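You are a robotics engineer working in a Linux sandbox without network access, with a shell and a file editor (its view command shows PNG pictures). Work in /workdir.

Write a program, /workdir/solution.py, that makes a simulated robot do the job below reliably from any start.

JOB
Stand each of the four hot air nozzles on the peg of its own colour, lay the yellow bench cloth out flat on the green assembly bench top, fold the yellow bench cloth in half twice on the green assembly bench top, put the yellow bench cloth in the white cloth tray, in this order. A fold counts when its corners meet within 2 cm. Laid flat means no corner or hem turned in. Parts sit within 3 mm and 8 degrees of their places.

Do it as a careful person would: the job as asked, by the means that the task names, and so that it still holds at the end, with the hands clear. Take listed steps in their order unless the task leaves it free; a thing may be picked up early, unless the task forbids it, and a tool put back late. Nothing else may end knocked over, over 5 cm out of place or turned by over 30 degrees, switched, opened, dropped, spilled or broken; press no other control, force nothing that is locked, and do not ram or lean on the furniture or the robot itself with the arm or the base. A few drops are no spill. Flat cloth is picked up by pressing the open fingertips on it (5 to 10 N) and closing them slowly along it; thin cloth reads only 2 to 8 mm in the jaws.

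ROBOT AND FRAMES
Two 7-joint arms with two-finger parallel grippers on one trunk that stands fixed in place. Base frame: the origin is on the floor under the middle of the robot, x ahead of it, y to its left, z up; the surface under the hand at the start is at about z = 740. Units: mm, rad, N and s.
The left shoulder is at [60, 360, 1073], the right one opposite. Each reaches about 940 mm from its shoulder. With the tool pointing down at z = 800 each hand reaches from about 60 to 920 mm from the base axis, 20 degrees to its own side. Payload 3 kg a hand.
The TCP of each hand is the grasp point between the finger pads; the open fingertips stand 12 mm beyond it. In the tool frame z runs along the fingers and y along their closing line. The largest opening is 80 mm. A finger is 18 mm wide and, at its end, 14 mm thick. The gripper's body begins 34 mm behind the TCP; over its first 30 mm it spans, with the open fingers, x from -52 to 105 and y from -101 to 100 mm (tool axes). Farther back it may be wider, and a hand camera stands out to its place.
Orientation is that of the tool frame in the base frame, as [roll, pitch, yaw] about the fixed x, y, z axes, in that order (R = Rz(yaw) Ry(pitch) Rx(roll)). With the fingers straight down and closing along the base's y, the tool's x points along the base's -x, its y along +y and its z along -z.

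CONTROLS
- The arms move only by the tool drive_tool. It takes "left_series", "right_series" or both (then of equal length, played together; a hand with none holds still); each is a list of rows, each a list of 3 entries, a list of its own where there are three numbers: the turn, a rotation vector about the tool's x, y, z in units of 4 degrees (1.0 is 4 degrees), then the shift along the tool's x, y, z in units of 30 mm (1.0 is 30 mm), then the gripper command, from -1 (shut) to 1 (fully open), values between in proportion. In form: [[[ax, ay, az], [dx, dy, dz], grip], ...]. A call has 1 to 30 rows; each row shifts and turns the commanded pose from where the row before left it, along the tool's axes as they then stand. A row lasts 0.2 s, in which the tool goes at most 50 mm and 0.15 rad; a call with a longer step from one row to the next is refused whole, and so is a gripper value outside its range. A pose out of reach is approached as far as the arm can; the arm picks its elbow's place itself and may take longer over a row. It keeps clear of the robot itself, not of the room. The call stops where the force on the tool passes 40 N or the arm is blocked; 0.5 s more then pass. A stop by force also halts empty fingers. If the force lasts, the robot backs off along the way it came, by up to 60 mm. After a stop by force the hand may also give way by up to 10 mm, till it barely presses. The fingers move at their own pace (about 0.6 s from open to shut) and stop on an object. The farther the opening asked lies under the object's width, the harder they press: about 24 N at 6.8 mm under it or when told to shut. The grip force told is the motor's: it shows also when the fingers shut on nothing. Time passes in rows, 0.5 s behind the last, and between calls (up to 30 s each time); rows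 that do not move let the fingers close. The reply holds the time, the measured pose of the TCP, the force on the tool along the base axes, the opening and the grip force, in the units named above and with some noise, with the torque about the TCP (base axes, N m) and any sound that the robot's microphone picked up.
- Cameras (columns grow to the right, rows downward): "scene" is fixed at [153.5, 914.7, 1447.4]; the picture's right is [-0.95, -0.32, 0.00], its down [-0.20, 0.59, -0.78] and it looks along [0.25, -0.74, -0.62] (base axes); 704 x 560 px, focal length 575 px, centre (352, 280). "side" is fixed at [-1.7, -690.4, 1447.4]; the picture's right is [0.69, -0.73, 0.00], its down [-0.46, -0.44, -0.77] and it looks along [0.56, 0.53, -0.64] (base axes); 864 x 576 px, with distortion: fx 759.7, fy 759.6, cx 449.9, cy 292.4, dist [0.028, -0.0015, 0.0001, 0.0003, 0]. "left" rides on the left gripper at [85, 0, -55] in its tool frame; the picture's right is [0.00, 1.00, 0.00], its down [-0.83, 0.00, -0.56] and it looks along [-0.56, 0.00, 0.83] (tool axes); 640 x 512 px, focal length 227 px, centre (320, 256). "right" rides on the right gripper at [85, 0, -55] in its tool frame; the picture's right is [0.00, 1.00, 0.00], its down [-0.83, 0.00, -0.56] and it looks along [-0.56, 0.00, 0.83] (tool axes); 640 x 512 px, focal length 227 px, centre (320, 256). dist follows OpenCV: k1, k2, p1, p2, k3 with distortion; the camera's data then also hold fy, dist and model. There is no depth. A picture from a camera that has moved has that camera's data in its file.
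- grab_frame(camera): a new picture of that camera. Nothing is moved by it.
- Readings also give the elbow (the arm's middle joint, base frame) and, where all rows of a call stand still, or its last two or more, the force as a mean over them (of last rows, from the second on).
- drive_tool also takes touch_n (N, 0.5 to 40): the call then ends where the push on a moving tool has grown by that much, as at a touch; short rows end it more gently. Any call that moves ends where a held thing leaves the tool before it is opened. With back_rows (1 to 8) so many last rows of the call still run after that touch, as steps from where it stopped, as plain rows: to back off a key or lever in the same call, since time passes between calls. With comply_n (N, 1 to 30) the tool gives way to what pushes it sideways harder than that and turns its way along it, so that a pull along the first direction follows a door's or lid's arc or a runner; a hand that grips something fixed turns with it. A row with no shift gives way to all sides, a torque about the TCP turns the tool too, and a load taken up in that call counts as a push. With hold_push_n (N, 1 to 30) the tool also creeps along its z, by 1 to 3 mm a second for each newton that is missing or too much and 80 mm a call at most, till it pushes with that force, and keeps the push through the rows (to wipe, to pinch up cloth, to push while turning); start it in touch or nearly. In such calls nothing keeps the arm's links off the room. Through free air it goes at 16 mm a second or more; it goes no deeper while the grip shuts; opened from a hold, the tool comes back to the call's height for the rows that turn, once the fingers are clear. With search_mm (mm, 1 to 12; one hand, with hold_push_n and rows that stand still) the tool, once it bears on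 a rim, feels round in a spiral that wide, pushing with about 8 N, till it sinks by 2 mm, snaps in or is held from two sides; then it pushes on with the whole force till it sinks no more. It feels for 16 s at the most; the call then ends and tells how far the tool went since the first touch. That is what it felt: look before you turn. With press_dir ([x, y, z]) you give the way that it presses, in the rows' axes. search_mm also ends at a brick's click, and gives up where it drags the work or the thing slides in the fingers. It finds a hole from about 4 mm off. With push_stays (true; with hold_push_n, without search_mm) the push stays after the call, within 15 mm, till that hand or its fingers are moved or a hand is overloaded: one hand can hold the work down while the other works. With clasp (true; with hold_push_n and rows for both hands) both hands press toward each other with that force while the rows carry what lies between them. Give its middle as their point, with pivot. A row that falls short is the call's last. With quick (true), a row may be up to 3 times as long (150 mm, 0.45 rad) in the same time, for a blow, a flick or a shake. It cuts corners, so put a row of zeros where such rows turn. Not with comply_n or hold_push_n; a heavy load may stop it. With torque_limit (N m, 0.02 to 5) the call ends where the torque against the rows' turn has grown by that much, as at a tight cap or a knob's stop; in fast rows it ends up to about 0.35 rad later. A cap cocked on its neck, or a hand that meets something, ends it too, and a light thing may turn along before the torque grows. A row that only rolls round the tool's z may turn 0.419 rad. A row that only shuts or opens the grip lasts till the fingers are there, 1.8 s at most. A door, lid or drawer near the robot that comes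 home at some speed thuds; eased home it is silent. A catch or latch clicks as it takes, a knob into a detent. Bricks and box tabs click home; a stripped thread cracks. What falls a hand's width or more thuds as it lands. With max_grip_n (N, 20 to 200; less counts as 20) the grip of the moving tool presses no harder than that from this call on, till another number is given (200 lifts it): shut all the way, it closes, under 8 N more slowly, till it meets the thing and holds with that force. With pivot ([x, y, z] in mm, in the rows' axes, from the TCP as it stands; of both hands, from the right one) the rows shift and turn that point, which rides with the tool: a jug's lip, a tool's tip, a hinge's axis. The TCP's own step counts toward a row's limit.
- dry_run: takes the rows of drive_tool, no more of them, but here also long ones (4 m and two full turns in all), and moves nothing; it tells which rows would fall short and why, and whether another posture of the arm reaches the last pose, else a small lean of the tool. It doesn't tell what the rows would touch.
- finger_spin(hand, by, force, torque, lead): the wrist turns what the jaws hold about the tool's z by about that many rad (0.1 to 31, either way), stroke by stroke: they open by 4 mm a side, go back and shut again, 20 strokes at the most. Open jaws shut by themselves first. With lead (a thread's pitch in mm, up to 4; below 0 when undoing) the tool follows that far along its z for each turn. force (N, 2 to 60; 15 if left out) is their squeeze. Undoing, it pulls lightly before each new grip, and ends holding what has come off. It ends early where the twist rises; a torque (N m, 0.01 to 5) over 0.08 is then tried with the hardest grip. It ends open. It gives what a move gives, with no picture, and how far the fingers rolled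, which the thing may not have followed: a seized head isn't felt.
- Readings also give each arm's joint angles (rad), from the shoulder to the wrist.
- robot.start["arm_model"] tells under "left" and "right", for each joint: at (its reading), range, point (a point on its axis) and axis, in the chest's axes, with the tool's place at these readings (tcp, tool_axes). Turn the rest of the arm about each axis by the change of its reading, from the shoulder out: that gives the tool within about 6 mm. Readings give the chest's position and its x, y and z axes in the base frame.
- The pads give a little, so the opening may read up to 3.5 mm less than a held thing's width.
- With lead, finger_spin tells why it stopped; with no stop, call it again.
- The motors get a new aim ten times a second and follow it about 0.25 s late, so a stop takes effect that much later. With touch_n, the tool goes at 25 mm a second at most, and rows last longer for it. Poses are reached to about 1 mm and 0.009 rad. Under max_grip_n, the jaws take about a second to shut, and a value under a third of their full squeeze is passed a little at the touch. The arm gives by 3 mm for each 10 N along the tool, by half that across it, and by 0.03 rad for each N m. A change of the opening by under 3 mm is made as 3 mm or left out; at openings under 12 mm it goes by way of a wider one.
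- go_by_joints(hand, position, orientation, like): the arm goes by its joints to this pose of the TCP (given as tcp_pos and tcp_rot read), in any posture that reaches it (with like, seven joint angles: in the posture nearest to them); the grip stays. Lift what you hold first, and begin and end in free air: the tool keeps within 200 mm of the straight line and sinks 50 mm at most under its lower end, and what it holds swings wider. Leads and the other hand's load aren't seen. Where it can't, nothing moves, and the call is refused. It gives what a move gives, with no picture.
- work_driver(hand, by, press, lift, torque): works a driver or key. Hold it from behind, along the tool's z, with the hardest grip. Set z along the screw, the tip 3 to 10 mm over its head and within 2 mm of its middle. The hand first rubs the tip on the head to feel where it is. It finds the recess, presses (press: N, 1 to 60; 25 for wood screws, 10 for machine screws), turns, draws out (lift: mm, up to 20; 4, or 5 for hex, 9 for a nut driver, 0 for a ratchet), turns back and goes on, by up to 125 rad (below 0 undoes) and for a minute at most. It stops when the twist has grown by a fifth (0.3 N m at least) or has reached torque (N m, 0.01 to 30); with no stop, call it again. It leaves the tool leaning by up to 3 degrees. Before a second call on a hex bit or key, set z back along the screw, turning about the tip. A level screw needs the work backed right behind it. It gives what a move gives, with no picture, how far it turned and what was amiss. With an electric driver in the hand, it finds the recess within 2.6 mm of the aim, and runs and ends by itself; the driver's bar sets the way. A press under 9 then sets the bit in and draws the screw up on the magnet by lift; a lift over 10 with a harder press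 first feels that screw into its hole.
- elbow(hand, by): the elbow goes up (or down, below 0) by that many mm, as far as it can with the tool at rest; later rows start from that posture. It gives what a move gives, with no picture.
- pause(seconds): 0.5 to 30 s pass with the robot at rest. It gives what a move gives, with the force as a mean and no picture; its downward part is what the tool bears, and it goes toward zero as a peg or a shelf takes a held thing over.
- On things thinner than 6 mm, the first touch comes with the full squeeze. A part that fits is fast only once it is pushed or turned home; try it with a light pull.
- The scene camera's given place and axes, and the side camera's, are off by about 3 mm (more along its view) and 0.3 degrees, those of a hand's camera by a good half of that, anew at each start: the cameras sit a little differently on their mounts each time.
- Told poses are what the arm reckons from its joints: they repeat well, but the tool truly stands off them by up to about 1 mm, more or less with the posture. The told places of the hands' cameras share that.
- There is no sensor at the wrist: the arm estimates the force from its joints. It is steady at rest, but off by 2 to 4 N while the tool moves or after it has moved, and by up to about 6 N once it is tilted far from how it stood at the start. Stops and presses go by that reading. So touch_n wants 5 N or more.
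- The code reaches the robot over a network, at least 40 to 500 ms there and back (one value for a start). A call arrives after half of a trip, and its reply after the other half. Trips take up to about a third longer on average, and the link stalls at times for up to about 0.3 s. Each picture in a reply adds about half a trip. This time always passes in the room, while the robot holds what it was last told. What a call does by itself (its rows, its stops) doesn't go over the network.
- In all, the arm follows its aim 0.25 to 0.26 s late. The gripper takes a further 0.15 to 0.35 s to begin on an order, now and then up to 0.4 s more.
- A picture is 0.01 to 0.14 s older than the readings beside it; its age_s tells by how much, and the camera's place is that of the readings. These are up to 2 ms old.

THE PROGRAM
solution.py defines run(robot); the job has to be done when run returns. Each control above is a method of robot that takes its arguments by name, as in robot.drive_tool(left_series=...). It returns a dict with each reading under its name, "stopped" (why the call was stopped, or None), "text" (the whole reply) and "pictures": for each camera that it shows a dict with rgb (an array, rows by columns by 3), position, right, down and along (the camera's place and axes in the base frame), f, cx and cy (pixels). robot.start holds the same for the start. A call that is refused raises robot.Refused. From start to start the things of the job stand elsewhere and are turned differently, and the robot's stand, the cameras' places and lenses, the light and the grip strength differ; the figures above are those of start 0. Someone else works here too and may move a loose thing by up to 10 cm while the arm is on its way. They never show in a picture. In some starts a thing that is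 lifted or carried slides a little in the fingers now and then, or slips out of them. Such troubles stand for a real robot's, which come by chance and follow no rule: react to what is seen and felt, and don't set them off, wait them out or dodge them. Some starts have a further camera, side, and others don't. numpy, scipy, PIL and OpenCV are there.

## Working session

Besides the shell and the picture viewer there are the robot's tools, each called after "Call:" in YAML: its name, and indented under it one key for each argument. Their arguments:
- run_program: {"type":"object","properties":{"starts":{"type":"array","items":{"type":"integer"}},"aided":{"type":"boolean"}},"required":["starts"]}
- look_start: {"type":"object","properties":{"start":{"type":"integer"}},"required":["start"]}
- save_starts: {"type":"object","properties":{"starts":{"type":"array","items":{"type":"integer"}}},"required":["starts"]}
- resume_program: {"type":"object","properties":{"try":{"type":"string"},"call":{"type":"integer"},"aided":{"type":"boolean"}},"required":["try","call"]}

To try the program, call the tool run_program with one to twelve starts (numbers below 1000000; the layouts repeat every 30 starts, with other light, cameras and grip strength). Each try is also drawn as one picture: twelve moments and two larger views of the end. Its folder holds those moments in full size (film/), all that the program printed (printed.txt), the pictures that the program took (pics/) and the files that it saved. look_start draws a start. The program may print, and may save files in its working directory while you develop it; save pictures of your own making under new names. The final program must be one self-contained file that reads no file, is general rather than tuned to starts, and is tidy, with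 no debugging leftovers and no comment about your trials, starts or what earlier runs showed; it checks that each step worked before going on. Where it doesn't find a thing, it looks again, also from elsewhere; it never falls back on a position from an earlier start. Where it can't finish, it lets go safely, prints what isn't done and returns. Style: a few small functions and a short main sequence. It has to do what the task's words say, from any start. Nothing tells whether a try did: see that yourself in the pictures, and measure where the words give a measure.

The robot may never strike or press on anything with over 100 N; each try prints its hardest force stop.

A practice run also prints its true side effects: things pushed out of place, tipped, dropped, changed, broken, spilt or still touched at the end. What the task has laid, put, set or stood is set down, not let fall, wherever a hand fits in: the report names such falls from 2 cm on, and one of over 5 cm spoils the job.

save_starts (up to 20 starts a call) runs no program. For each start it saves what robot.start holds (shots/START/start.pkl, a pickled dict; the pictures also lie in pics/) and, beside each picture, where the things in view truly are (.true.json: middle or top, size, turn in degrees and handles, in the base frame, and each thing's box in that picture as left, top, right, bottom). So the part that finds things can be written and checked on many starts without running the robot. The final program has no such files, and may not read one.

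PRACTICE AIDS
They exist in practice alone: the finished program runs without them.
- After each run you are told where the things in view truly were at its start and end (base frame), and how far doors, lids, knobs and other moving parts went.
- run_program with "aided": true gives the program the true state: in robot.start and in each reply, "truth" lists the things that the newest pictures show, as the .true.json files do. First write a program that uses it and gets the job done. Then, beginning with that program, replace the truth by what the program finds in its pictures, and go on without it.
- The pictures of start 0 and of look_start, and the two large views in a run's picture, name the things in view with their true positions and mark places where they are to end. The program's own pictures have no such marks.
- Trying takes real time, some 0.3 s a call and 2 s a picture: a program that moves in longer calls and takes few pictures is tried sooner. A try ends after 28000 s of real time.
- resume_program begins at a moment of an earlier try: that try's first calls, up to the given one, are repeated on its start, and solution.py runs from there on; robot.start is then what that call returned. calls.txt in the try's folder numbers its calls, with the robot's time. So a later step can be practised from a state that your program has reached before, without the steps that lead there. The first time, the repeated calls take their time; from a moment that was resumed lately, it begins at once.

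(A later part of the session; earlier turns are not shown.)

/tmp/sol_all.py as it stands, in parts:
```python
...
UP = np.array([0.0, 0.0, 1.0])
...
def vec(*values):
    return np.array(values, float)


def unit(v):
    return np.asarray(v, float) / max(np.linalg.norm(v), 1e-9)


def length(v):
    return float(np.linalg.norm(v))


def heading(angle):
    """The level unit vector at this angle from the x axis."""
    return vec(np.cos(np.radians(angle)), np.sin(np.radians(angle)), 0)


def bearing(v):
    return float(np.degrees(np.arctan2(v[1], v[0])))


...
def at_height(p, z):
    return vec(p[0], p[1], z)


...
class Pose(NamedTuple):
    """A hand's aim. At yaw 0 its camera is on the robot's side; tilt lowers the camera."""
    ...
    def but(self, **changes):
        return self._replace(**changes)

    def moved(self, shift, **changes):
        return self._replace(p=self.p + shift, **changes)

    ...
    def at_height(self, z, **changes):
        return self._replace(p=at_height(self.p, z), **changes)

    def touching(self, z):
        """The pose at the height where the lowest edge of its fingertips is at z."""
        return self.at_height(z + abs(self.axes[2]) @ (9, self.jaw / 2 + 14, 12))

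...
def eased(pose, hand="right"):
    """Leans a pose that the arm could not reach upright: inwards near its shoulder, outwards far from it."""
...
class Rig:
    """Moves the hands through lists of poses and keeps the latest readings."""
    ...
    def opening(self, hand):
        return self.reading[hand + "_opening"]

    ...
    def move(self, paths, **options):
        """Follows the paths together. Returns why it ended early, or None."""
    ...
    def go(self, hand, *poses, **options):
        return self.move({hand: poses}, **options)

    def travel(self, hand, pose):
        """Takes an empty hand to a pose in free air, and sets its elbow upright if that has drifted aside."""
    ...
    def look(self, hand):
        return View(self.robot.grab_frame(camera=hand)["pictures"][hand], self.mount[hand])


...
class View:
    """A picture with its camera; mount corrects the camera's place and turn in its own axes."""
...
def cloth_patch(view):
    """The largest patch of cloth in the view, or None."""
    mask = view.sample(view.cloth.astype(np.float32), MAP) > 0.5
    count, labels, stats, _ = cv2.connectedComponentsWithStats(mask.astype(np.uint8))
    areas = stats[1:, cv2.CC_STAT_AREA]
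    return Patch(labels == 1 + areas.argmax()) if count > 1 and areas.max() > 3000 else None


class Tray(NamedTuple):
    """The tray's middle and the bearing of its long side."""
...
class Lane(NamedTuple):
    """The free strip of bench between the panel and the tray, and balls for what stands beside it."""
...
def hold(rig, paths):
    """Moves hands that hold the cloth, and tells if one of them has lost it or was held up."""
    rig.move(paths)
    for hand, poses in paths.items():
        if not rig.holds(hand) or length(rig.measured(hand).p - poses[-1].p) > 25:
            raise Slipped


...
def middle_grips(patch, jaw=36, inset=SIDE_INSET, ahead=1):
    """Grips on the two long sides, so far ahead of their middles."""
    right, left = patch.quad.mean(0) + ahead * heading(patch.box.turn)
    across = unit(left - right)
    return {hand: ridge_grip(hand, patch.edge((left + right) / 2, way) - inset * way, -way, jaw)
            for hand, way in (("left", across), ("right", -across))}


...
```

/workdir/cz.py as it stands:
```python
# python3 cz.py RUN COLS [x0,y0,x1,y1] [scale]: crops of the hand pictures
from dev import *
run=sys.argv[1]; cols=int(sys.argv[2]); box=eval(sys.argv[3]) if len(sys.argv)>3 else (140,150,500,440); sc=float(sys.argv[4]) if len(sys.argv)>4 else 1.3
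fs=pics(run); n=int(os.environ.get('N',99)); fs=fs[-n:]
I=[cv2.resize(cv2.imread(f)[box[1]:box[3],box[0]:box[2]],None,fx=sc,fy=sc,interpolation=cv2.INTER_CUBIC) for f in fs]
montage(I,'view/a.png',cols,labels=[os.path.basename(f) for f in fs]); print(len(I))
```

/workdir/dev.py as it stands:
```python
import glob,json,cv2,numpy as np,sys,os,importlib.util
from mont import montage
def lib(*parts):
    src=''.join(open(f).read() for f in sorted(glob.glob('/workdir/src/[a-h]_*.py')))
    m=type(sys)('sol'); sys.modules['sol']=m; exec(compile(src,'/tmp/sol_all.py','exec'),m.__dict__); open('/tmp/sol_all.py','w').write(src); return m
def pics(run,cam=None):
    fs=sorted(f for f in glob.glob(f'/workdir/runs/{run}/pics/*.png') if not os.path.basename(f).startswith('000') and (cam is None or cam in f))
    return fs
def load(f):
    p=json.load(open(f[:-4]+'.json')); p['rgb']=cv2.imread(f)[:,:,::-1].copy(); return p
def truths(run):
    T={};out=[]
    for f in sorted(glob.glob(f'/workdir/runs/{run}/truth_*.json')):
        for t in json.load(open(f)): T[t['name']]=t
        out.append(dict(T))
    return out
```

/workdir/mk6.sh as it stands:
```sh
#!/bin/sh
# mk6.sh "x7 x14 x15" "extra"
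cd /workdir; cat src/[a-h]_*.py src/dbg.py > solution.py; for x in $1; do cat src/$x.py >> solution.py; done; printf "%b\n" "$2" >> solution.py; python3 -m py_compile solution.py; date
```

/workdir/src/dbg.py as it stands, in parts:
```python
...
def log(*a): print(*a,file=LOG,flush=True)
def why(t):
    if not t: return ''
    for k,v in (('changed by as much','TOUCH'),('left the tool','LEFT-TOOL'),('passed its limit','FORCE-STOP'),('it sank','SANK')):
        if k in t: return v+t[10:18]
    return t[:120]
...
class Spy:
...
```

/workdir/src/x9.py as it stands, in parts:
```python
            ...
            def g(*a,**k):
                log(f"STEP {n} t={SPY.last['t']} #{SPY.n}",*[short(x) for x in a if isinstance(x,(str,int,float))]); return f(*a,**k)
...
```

View /workdir/view/a.png

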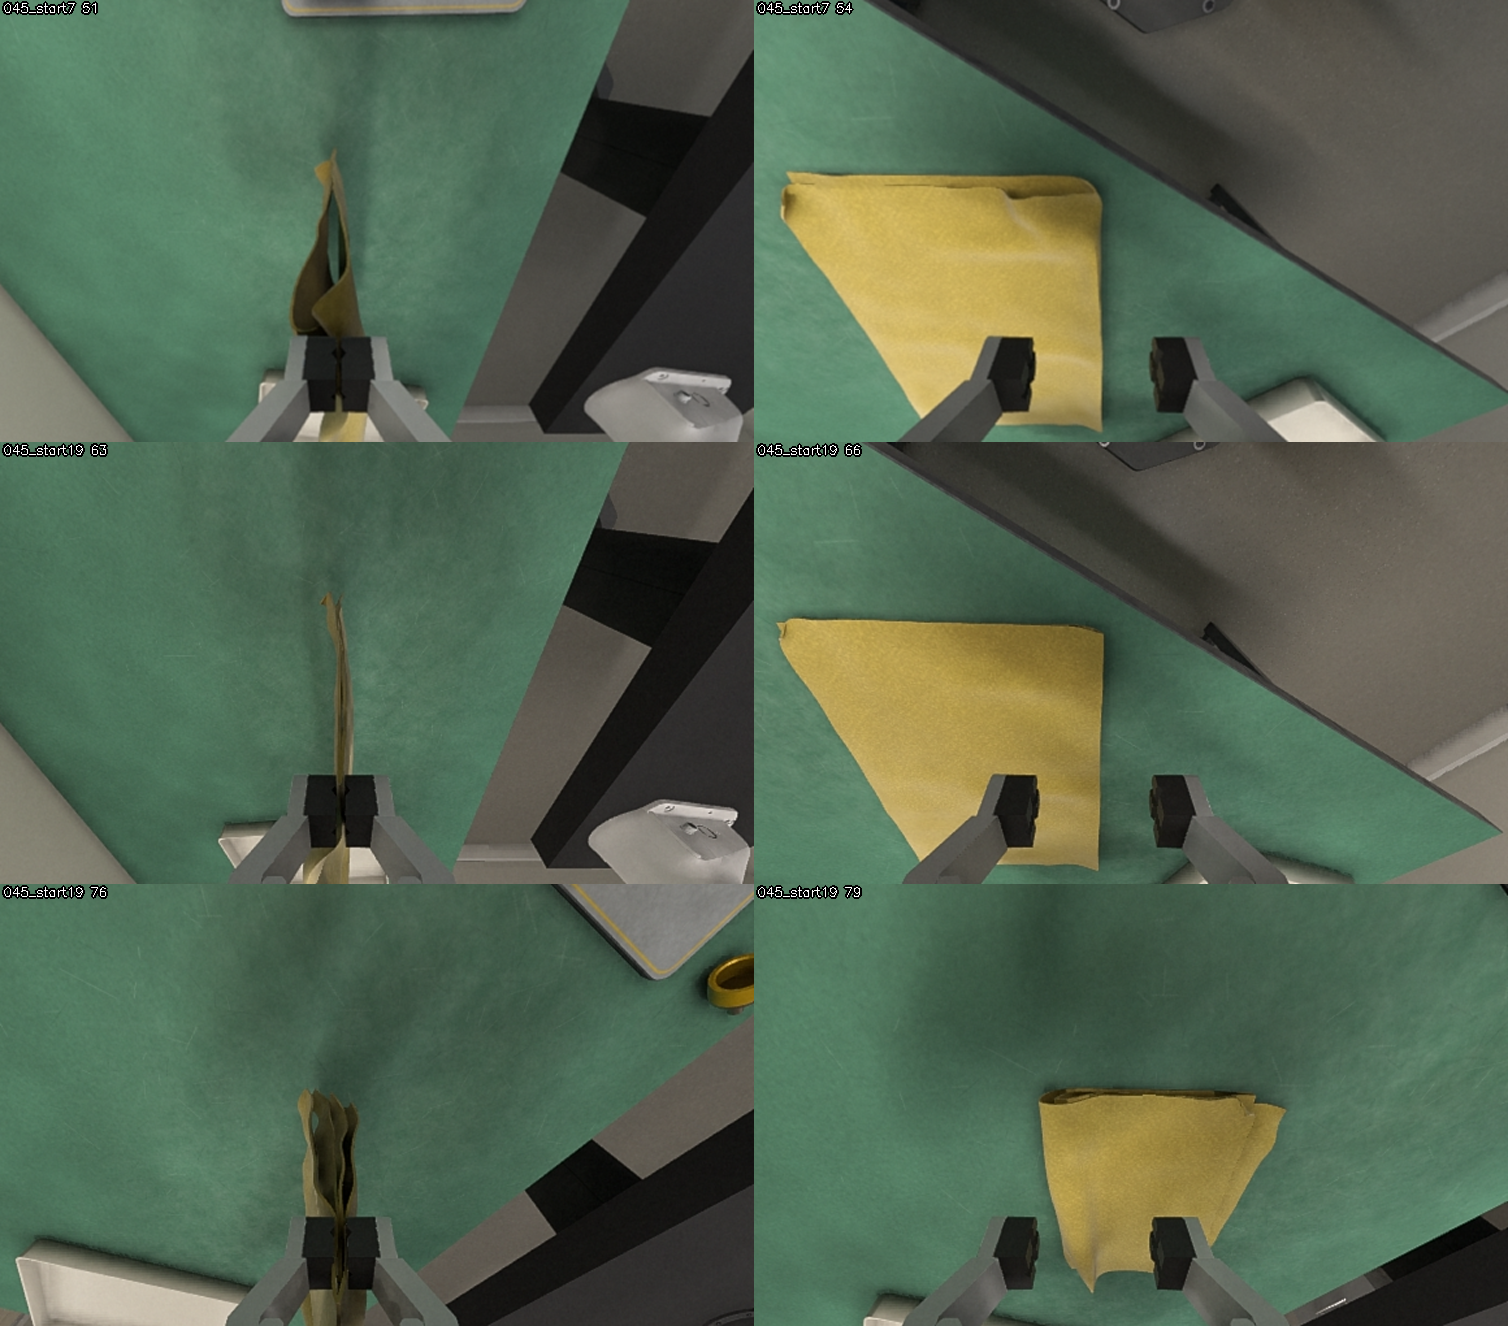

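```bash
cd /workdir && cat > src/x16.py <<'EOF'
def zs(tag):
    c=np.array(SPY.truth['yellow bench cloth']['own_corners']); d=[round(length(c[i]-c[i-1])) for i in (1,2,3,0)]
    print(tag,'z',(c[:,2]-740).round().astype(int).tolist(),'sides',d); return c
def run(robot):
    spy=Spy(robot); spy.cloth_on=True; rig=Rig(spy); lane=Lane(372.0,32.5,Tray(597.9,387.9,-11.6),np.array([[0,0,-999,1.]]))
    try:
        c=zs('start'); out=unit(at_height(c[1]-c[3],0)); out=unit(np.sign(out)*vec(1,1,0))
        P=lambda d,z,**k: eased(Pose(at_height(c[1]+d*out,800),70,jaw=0,**k),'right').touching(z)
        rig.travel('left',Pose(vec(470,520,1000),-90))
        rig.go('right',P(-25,860),P(-25,790)); rig.look('right'); zs('near')
        spy.pause(seconds=15); rig.look('right'); zs('waited')
        rig.go('right',P(-25,748,step=15),P(-4,746,step=6),P(-2,739.5,step=3)); print(rig.reading['right_force']); rig.go('right',P(-2,790,step=10)); rig.look('right'); zs('pressed')
        rig.go('right',P(-2,750,step=10),P(-2,735,step=4)); print(rig.reading['right_force']); spy.pause(seconds=4); rig.go('right',P(-2,790,step=10)); rig.look('right'); zs('pressed hard')
        spy.pause(seconds=5); rig.look('right'); zs('waited')
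    except Exception: log(traceback.format_exc()); print(traceback.format_exc()[-400:])
EOF
./mk6.sh "x7 x14 x16" ""
```

```text
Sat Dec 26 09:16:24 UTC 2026
```

Call:
resume_program:
  try: "045_start7"
  call: 45
  aided: true

```text
start 7: the program ran to its end; ended at 167 s after 14 calls; force stops 0; side effects: none; picture: runs/046_start7/film.png
truly, at the start (base frame, mm): fine nozzle middle [457.0, -255.0, 769.0], turned -128.0 degrees; small nozzle middle [526.0, -254.0, 769.0], turned -95.0 degrees; medium nozzle middle [504.0, -446.0, 751.0], turned 4.0 degrees; wide nozzle middle [442.0, -345.0, 769.0], turned -140.0 degrees; yellow bench cloth middle [563.0, 67.0, 762.0], its own corners [[652.0, 115.0, 741.0], [665.0, 33.0, 750.0], [519.0, -14.0, 741.0], [513.0, 191.0, 742.0]], 21% lying open; green assembly bench top top [700.0, 60.0, 740.0], turned -90.0 degrees; white cloth tray top [599.0, 389.0, 744.0], turned 78.0 degrees; nozzle rack middle [585.0, -300.0, 760.0], turned -90.0 degrees; nozzle panel middle [535.0, -300.0, 744.0], turned -90.0 degrees; cloth tray middle [599.0, 389.0, 755.0], turned -102.0 degrees
truly, at the end (base frame, mm): fine nozzle middle [457.0, -255.0, 769.0], turned -128.0 degrees; small nozzle middle [526.0, -254.0, 769.0], turned -95.0 degrees; medium nozzle middle [504.0, -446.0, 751.0], turned 4.0 degrees; wide nozzle middle [442.0, -345.0, 769.0], turned -140.0 degrees; yellow bench cloth middle [590.0, 38.0, 741.0], its own corners [[796.0, 180.0, 741.0], [792.0, -108.0, 753.0], [384.0, -107.0, 746.0], [386.0, 188.0, 747.0]], 98% lying open; green assembly bench top top [700.0, 60.0, 740.0], turned -90.0 degrees; white cloth tray top [599.0, 389.0, 744.0], turned 78.0 degrees; nozzle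 rack middle [585.0, -300.0, 760.0], turned -90.0 degrees; cloth tray middle [599.0, 389.0, 755.0], turned -102.0 degrees; nozzle panel middle [535.0, -300.0, 744.0], turned -90.0 degrees; repair jig middle [845.0, 190.0, 556.0], turned -90.0 degrees
start z [1, 14, 6, 7] sides [285, 399, 295, 410]
near z [1, 14, 6, 7] sides [285, 399, 295, 410]
waited z [1, 14, 6, 7] sides [285, 399, 295, 410]
[-0.8, 1.9, 4.1]
pressed z [1, 13, 6, 7] sides [289, 409, 295, 410]
[-1.4, -0.9, 11.0]
pressed hard z [1, 13, 6, 7] sides [288, 408, 295, 410]
waited z [1, 13, 6, 7] sides [288, 408, 295, 410]
```

```bash
cd /workdir && N=5 python3 cz.py 046_start7 3 200,150,440,360 2
```

```text
5
```

View /workdir/view/a.png

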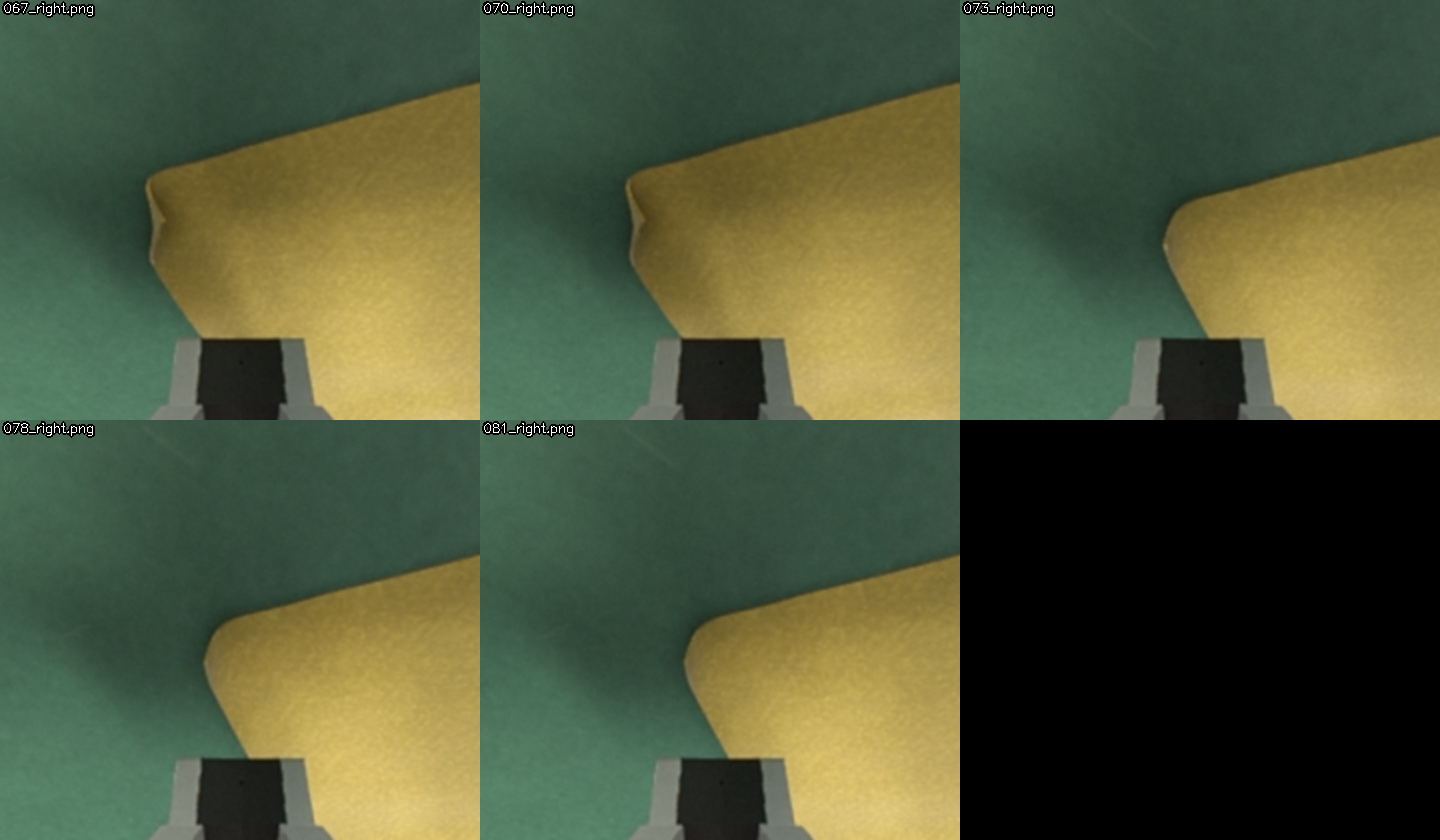

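```bash
cd /workdir && cat > src/x17.py <<'EOF'
def frame(l,r):
    t=bearing(l-r)-90; c=np.array(SPY.truth['yellow bench cloth']['own_corners'])
    return (c-at_height((l+r)/2,740))@vec(heading(t),heading(t+90),UP).T
def run(robot):
    spy=Spy(robot); spy.cloth_on=True; rig=Rig(spy); lane=Lane(350.,-75.2,Tray(469,276.1,-13.8),np.array([[0,0,-999,1.]]))
    try:
        patch=cloth_patch(View(robot.start['pictures']['left']))
        grips={h:g.but(tilt=TILT).touching(740-PRESS) for h,(g,_) in middle_grips(patch,JAW,INSET,-7).items()}
        l,r=grips['left'].p,grips['right'].p; a=frame(l,r)
        rig.move({h:[g.at_height(830),g.moved(22*UP),g.but(step=5)] for h,g in grips.items()}); print('F',rig.reading['left_force'][2],rig.reading['right_force'][2])
        prev=JAW
        for stage in STAGES:
            s=rig.move({h:[g.but(jaw=j) for j in np.linspace(prev,stage,max(2,int((prev-stage)/STEP)+1))[1:]]+[g.but(jaw=stage)] for h,g in grips.items()}); prev=stage
            rig.look('right'); b=frame(l,r)
            print('jaw',stage,rig.opening('left'),rig.opening('right'),'F',rig.reading['right_force'][2],why(s),'moved U far/near',(b-a)[[0,1],0].round(),'L',(b-a)[[3,2],0].round(),'side',(b-a)[[0,1,3,2],1].round())
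    except Exception: log(traceback.format_exc()); print(traceback.format_exc()[-400:])
EOF
./mk6.sh "x7 x17" "TILT=0; PRESS=6; JAW=80; INSET=8; STAGES=(60,36,13,0); STEP=11"
```

```text
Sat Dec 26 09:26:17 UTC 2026
```

Call:
resume_program:
  try: "036_start10"
  call: 131
  aided: true

```text
start 10: the program ran to its end; ended at 321 s after 9 calls; force stops 0; side effects: bench cloth is still touched; picture: runs/047_start10/film.png
truly, at the start (base frame, mm): fine nozzle middle [294.0, -461.0, 752.0], turned 77.0 degrees; small nozzle middle [391.0, -372.0, 769.0], turned -23.0 degrees; medium nozzle middle [292.0, -423.0, 751.0], turned 76.0 degrees; wide nozzle middle [294.0, -312.0, 752.0], turned -87.0 degrees; yellow bench cloth middle [445.0, -10.0, 760.0], its own corners [[499.0, 23.0, 741.0], [549.0, -42.0, 751.0], [413.0, -92.0, 741.0], [452.0, 122.0, 743.0]], 18% lying open; green assembly bench top top [600.0, -40.0, 740.0], turned -90.0 degrees; white cloth tray top [469.0, 277.0, 744.0], turned 76.0 degrees; nozzle rack middle [485.0, -400.0, 760.0], turned -90.0 degrees; nozzle panel middle [435.0, -400.0, 744.0], turned -90.0 degrees; cloth tray middle [469.0, 277.0, 755.0], turned -104.0 degrees
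truly, at the end (base frame, mm): fine nozzle middle [294.0, -461.0, 752.0], turned 77.0 degrees; small nozzle middle [391.0, -372.0, 769.0], turned -23.0 degrees; medium nozzle middle [292.0, -423.0, 751.0], turned 76.0 degrees; wide nozzle middle [294.0, -312.0, 752.0], turned -87.0 degrees; yellow bench cloth middle [531.0, -79.0, 744.0], its own corners [[686.0, -99.0, 744.0], [488.0, -222.0, 741.0], [475.0, -224.0, 741.0], [683.0, -96.0, 741.0]], 41% lying open; green assembly bench top top [600.0, -40.0, 740.0], turned -90.0 degrees; white cloth tray top [469.0, 277.0, 744.0], turned 76.0 degrees; nozzle rack middle [485.0, -400.0, 760.0], turned -90.0 degrees; nozzle panel middle [435.0, -400.0, 744.0], turned -90.0 degrees; cloth tray middle [469.0, 277.0, 755.0], turned -104.0 degrees; repair jig middle [745.0, 90.0, 556.0], turned -90.0 degrees
F 21.1 26.3
jaw 60 58.5 59.2 F 2.0 LEFT-TOOL row 1 ( moved U far/near [-7. 12.] L [-7. 12.] side [ 0. -1. -0. -2.]
jaw 36 34.5 35.0 F 3.3 LEFT-TOOL row 2 ( moved U far/near [-17.  23.] L [-18.  24.] side [-0. -2. -1. -3.]
jaw 13 12.1 14.3 F 3.2 LEFT-TOOL row 3 ( moved U far/near [-22.  31.] L [-20.  31.] side [ 8. -2.  7. -3.]
jaw 0 6.4 3.7 F 24.5  moved U far/near [-24.  38.] L [-20.  33.] side [ 7. -2.  7. -2.]
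```

```bash
cd /workdir && N=4 python3 cz.py 047_start10 2 140,200,500,400 2
```

```text
4
```

View /workdir/view/a.png

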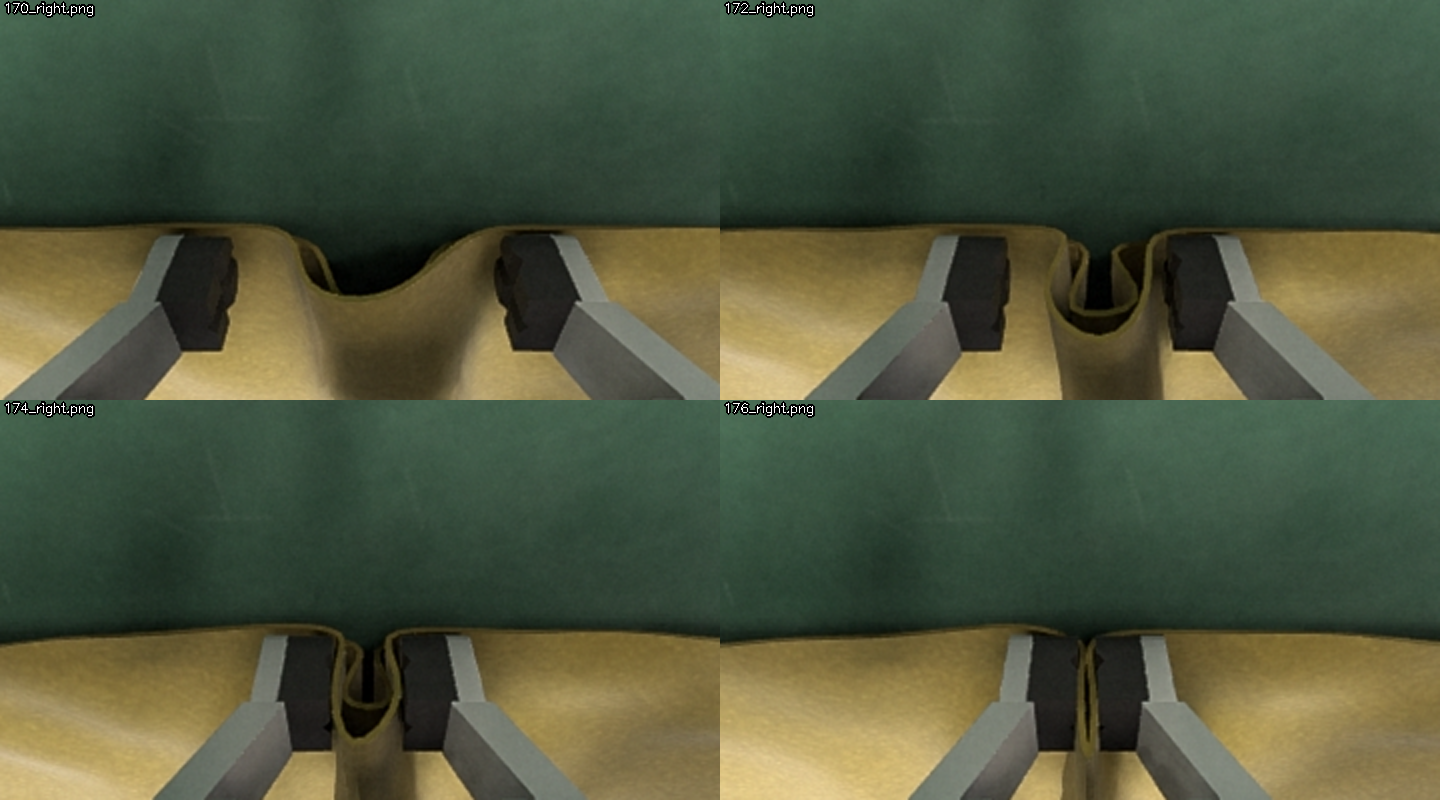

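```bash
cd /workdir && grep -E '#[0-9]+ ' runs/047_start10/log.txt | sed 's/ q\[[^]]*\]//g' | cut -c1-200; ls runs/047_start10; tail -12 runs/047_start10/calls.txt | cut -c1-300
```

```text
[   9] #1 t=312.5 drive  |l [474.0, 1.0, 754.1] F[-4.6, 5.3, 21.1] o80.1 |r [570.5, -167.1, 754.8] F[-10.0, -4.9, 26.3] o80.1 
[  18] #2 t=314.4 drive LEFT-TOOL row 1 ( |l [474.7, -0.2, 754.5] F[-0.7, -0.5, 4.0] o58.5 |r [572.3, -166.1, 755.4] F[-0.8, 0.2, 2.0] o59.2 
[  20] #3 pic right cloth [[704, -96, 742], [465, -234, 741], [456, -235, 741], [698, -96, 741]] 0.49
[  28] #4 t=316.9 drive LEFT-TOOL row 2 ( |l [476.3, -0.3, 754.5] F[0.6, 1.5, 2.7] o34.5 |r [573.5, -165.8, 755.2] F[0.2, -0.9, 3.3] o35.0 
[  29] #5 pic right cloth [[695, -102, 742], [475, -229, 741], [467, -230, 741], [689, -102, 741]] 0.45
[  38] #6 t=319.2 drive LEFT-TOOL row 3 ( |l [475.5, -1.7, 754.5] F[-1.2, 0.6, 3.6] o12.1 |r [572.2, -166.1, 755.1] F[-1.8, -1.8, 3.2] o14.3 
[  40] #7 pic right cloth [[687, -97, 742], [482, -225, 741], [473, -226, 741], [683, -96, 741]] 0.42
[  47] #8 t=320.9 drive  |l [475.6, -1.5, 754.1] F[-0.9, -1.0, 21.7] o6.4 |r [572.6, -165.8, 754.7] F[-5.3, -1.8, 24.5] o3.7 
[  49] #9 pic right cloth [[686, -99, 744], [488, -222, 741], [475, -224, 741], [683, -96, 741]] 0.41
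calls.txt
film
film.png
log.txt
pics
printed.txt
solution.py
truth_003.json
truth_005.json
truth_007.json
truth_009.json
129 305.6 s drive_tool
130 308.2 s drive_tool
131 308.4 s grab_frame
132 312.5 s drive_tool
133 314.4 s drive_tool
134 314.5 s grab_frame
135 316.9 s drive_tool
136 317.0 s grab_frame
137 319.2 s drive_tool
138 319.3 s grab_frame
139 320.9 s drive_tool
140 321.1 s grab_frame
```

```bash
cd /workdir && cat > src/x18.py <<'EOF'
def frame(l,r):
    t=bearing(l-r)-90; c=np.array(SPY.truth['yellow bench cloth']['own_corners'])
    return (c-at_height((l+r)/2,740))@vec(heading(t),heading(t+90),UP).T
def pinch(rig,grips):
    grips={h:g.at_height(752-PRESS) for h,(g,_) in grips.items()}
    l,r=grips['left'].p,grips['right'].p; a=frame(l,r)
    rig.move({h:[g.at_height(830),g.moved(22*UP),g.but(step=5)] for h,g in grips.items()}); print('F',rig.reading['left_force'][2],rig.reading['right_force'][2])
    s=rig.move({h:[g.but(jaw=0)]*2 for h,g in grips.items()},**OPT)
    rig.look('right'); b=frame(l,r)
    print(rig.opening('left'),rig.opening('right'),'F',rig.reading['right_force'][2],why(s),'moved U far/near',(b-a)[[0,1],0].round(),'L',(b-a)[[3,2],0].round(),'side',(b-a)[[0,1,3,2],1].round())
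    hold(rig, {hand: [rig.aim[hand].moved(25 * UP, step=13,jaw=0)] for hand in grips})
def release(rig,hands,shift=np.zeros(3),jaw=40,_r=release):
    ahead=unit(shift)
    rig.move({h:[(p:=rig.aim[h].moved(36*ahead,jaw=80,step=10)),p,p.moved(45*ahead,step=12),p.moved(45*ahead+100*UP,step=30)] for h in hands})
EOF
./mk6.sh "x7 x14 x18 x15" "PRESS=4; OPT={}"
```

```text
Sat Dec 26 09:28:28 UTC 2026
```

Call:
resume_program:
  try: "036_start10"
  call: 131
  aided: true

```text
start 10: the program ran to its end; ended at 336 s after 12 calls; force stops 0; side effects: none; picture: runs/048_start10/film.png
truly, at the start (base frame, mm): fine nozzle middle [294.0, -461.0, 752.0], turned 77.0 degrees; small nozzle middle [391.0, -372.0, 769.0], turned -23.0 degrees; medium nozzle middle [292.0, -423.0, 751.0], turned 76.0 degrees; wide nozzle middle [294.0, -312.0, 752.0], turned -87.0 degrees; yellow bench cloth middle [445.0, -10.0, 760.0], its own corners [[499.0, 23.0, 741.0], [549.0, -42.0, 751.0], [413.0, -92.0, 741.0], [452.0, 122.0, 743.0]], 18% lying open; green assembly bench top top [600.0, -40.0, 740.0], turned -90.0 degrees; white cloth tray top [469.0, 277.0, 744.0], turned 76.0 degrees; nozzle rack middle [485.0, -400.0, 760.0], turned -90.0 degrees; nozzle panel middle [435.0, -400.0, 744.0], turned -90.0 degrees; cloth tray middle [469.0, 277.0, 755.0], turned -104.0 degrees
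truly, at the end (base frame, mm): fine nozzle middle [294.0, -461.0, 752.0], turned 77.0 degrees; small nozzle middle [391.0, -372.0, 769.0], turned -23.0 degrees; medium nozzle middle [292.0, -423.0, 751.0], turned 76.0 degrees; wide nozzle middle [294.0, -312.0, 752.0], turned -87.0 degrees; yellow bench cloth middle [612.0, -76.0, 745.0], its own corners [[596.0, -200.0, 746.0], [610.0, -189.0, 747.0], [582.0, -189.0, 746.0], [587.0, -194.0, 751.0]], 27% lying open; green assembly bench top top [600.0, -40.0, 740.0], turned -90.0 degrees; white cloth tray top [469.0, 277.0, 744.0], turned 76.0 degrees; nozzle rack middle [485.0, -400.0, 760.0], turned -90.0 degrees; nozzle panel middle [435.0, -400.0, 744.0], turned -90.0 degrees
before [[158,-103,1],[-137,-101,1],[-145,-96,1],[153,-99,1]]
F 16.5 18.6
4.4 7.3 F 15.9  moved U far/near [-34.  39.] L [-31.  34.] side [-0. -3. -0. -3.]
hung160 meet 26 [[13,-98,40],[-2,-95,61],[4,-88,41],[8,-94,38]] o4.4,4.2
laid meet 28 [[-189,-99,6],[-171,-97,7],[-196,-83,6],[-194,-89,11]] o80.1,79.9
Box(long=215.46009826660156, short=164.0984344482422, turn=-63.43067741394043)
```

```bash
cd /workdir && N=4 python3 cz.py 048_start10 2 40,100,600,400 1.3
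```

```text
4
```

```bash
cd /workdir && grep -E '#(5[89]|6[0-2]|7[0-8]) ' runs/045_start19/log.txt | sed 's/ q\[[^]]*\]//g' | cut -c1-200;  grep -E '#(4[6-9]|50) ' runs/045_start7/log.txt | sed 's/ q\[[^]]*\]//g' | cut -c1-200; grep -E '#(3[0-6]) ' runs/045_start16/log.txt | sed 's/ q\[[^]]*\]//g' | cut -c1-200; grep -E '#(20[5-9]|21[01]) ' runs/045_start3/log.txt | sed 's/ q\[[^]]*\]//g' | cut -c1-200
```

```text
[ 388] #58 t=139.9 drive  |l [592.4, 188.0, 785.7] F[-1.2, -0.1, 1.2] o35.6 |r [588.7, -68.5, 785.2] F[-1.0, 0.0, 2.1] o35.9 
[ 392] #59 t=141.9 drive  |l [592.2, 188.2, 754.1] F[1.2, -0.4, 4.6] o35.6 |r [588.3, -67.9, 754.1] F[-2.0, -1.2, 9.7] o35.9 
[ 415] #60 t=150.0 drive  |l [593.1, 187.2, 753.8] F[0.5, 1.6, 8.3] o3.0 |r [589.7, -66.2, 753.8] F[-0.8, -2.7, 10.0] o3.0 
[ 422] #61 t=151.8 drive  |l [592.0, 186.7, 775.2] F[-0.5, -1.2, -1.5] o2.7 |r [587.7, -67.0, 774.8] F[1.2, 1.2, -1.3] o3.0 
[ 432] #62 t=154.7 drive  |l [592.3, 188.9, 992.1] F[-0.9, 0.1, -0.1] o2.7 |r [587.6, -69.0, 990.9] F[0.7, -0.7, 2.5] o3.0 
[ 481] #70 t=173.5 drive  |l [498.4, 126.4, 785.0] F[2.0, 0.3, 0.4] o79.9 |r [595.6, -41.5, 783.4] F[-0.3, 0.7, 0.2] o79.9 
[ 488] #71 t=175.9 drive TOUCH row 5 ( |l [498.2, 125.6, 754.2] F[-0.6, 0.5, 2.9] o79.7 |r [596.5, -41.5, 755.2] F[-0.4, 0.6, 3.7] o79.9 
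[ 492] #72 t=176.9 drive  |l [498.2, 125.8, 753.9] F[-2.5, -0.5, 10.4] o79.7 |r [596.1, -41.9, 754.8] F[1.2, 2.7, 8.3] o79.9 
[ 515] #73 t=181.2 drive  |l [499.7, 124.4, 754.4] F[-0.4, 1.5, 9.9] o11.3 |r [594.3, -41.8, 755.0] F[0.0, 0.5, 7.8] o4.1 
[ 526] #74 t=182.8 drive  |l [498.6, 124.1, 775.8] F[-0.1, -1.7, -0.8] o4.6 |r [593.8, -41.4, 775.7] F[-0.2, 1.2, -0.3] o4.1 
[ 538] #75 t=184.4 drive  |l [498.1, 125.8, 912.4] F[1.2, -2.4, -1.1] o4.6 |r [593.7, -42.3, 911.3] F[-1.8, 2.5, -0.4] o4.1 
[ 540] #76 pic right cloth [[613, -31, 784], [580, -42, 804], [600, -42, 795], [605, -27, 766]] 0.08
[ 567] #77 t=188.4 drive  |l [612.9, 150.2, 767.1] F[0.5, -2.4, -1.0] o4.6 |r [709.3, -17.3, 766.1] F[-2.2, 0.9, 1.9] o4.1 
[ 577] #78 t=190.6 drive  |l [619.4, 155.2, 866.5] F[-0.4, -0.9, -0.3] o39.7 |r [716.2, -13.3, 865.0] F[-0.7, -1.1, 1.8] o40.2 
[ 345] #46 t=125.6 drive  |l [592.4, 169.9, 785.4] F[-1.2, 1.8, 0.2] o36.2 |r [586.3, -92.1, 783.6] F[0.7, 1.4, -0.2] o36.0 
[ 349] #47 t=127.8 drive  |l [592.9, 169.4, 753.8] F[-2.7, 2.5, 10.4] o36.2 |r [587.5, -92.2, 753.4] F[-1.9, -0.1, 10.2] o36.0 
[ 373] #48 t=137.2 drive  |l [593.0, 167.4, 754.0] F[-3.1, 3.3, 9.1] o3.2 |r [588.1, -90.4, 753.3] F[-0.1, -2.6, 7.9] o5.2 
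[ 378] #49 t=138.9 drive  |l [592.6, 167.6, 776.0] F[-1.1, 1.9, -1.5] o2.6 |r [586.2, -90.1, 774.2] F[1.2, 0.4, -0.4] o1.7 
[ 388] #50 t=141.3 drive  |l [592.0, 168.4, 991.8] F[-1.5, 1.5, 0.7] o2.6 |r [587.2, -91.7, 990.9] F[0.5, 0.3, -0.5] o1.7 
[ 189] #30 t=65.7 drive  |l [601.4, -44.1, 754.0] F[-0.8, 1.7, 7.4] o36.3 
[ 197] #31 t=68.9 drive  |l [601.3, -45.6, 753.9] F[1.4, 1.1, 8.0] o2.0 
[ 201] #32 t=70.1 drive  |l [599.3, -45.1, 774.2] F[-0.6, -1.0, -0.7] o2.0 
STEP spread t=70.1 #32 1
[ 207] #33 t=72.1 drive  |l [599.5, -44.6, 848.9] F[-1.0, -0.7, -0.5] o2.0 |r [443.8, -211.4, 850.3] F[-0.4, 1.3, -1.0] o3.0 
[ 217] #34 t=75.1 drive  |l [450.9, 130.6, 1156.6] F[0.9, -0.9, -2.3] o2.0 |r [449.9, -94.6, 1158.1] F[0.1, 1.5, -0.5] o3.0 
[ 222] #35 t=77.0 drive TOUCH row 5 ( |l [450.8, 151.9, 1156.6] F[0.1, -0.9, -1.4] o2.0 |r [450.0, -116.2, 1157.8] F[-1.1, 0.4, -0.3] o0.0 
[ 236] #36 t=82.0 drive  |l [829.7, 150.8, 770.8] F[-0.8, -0.9, -0.7] o2.0 |r [828.0, -111.4, 770.3] F[-2.1, 0.1, 0.5] o0.0 
[1614] #205 pic left cloth [[397, 234, 742], [432, 155, 741], [440, -187, 785], [568, -16, 754]] 0.42
[1621] #206 t=474.9 drive  |l [556.3, -46.3, 785.9] F[-0.4, -0.4, 0.2] o36.2 
[1626] #207 t=476.8 drive  |l [556.2, -46.4, 754.1] F[-1.9, 1.0, 6.4] o35.9 
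[1645] #208 t=484.9 drive  |l [556.4, -47.7, 754.2] F[2.4, 0.2, 4.9] o7.0 
[1649] #209 t=485.9 drive  |l [554.1, -46.9, 776.0] F[0.0, -1.8, -0.3] o7.0 
STEP spread t=485.9 #209 1
[1658] #210 t=487.7 drive LEFT-TOOL row 6 ( |l [562.1, -38.5, 850.6] F[0.2, -2.4, 0.0] o2.7 |r [433.3, -191.6, 850.1] F[1.5, 1.2, -0.2] o2.2 
[1667] #211 t=490.7 drive  |l [446.4, 148.5, 1156.9] F[0.0, -1.5, 0.6] o0.0 |r [446.4, -52.1, 1157.3] F[0.9, 0.5, 0.5] o2.2 
```

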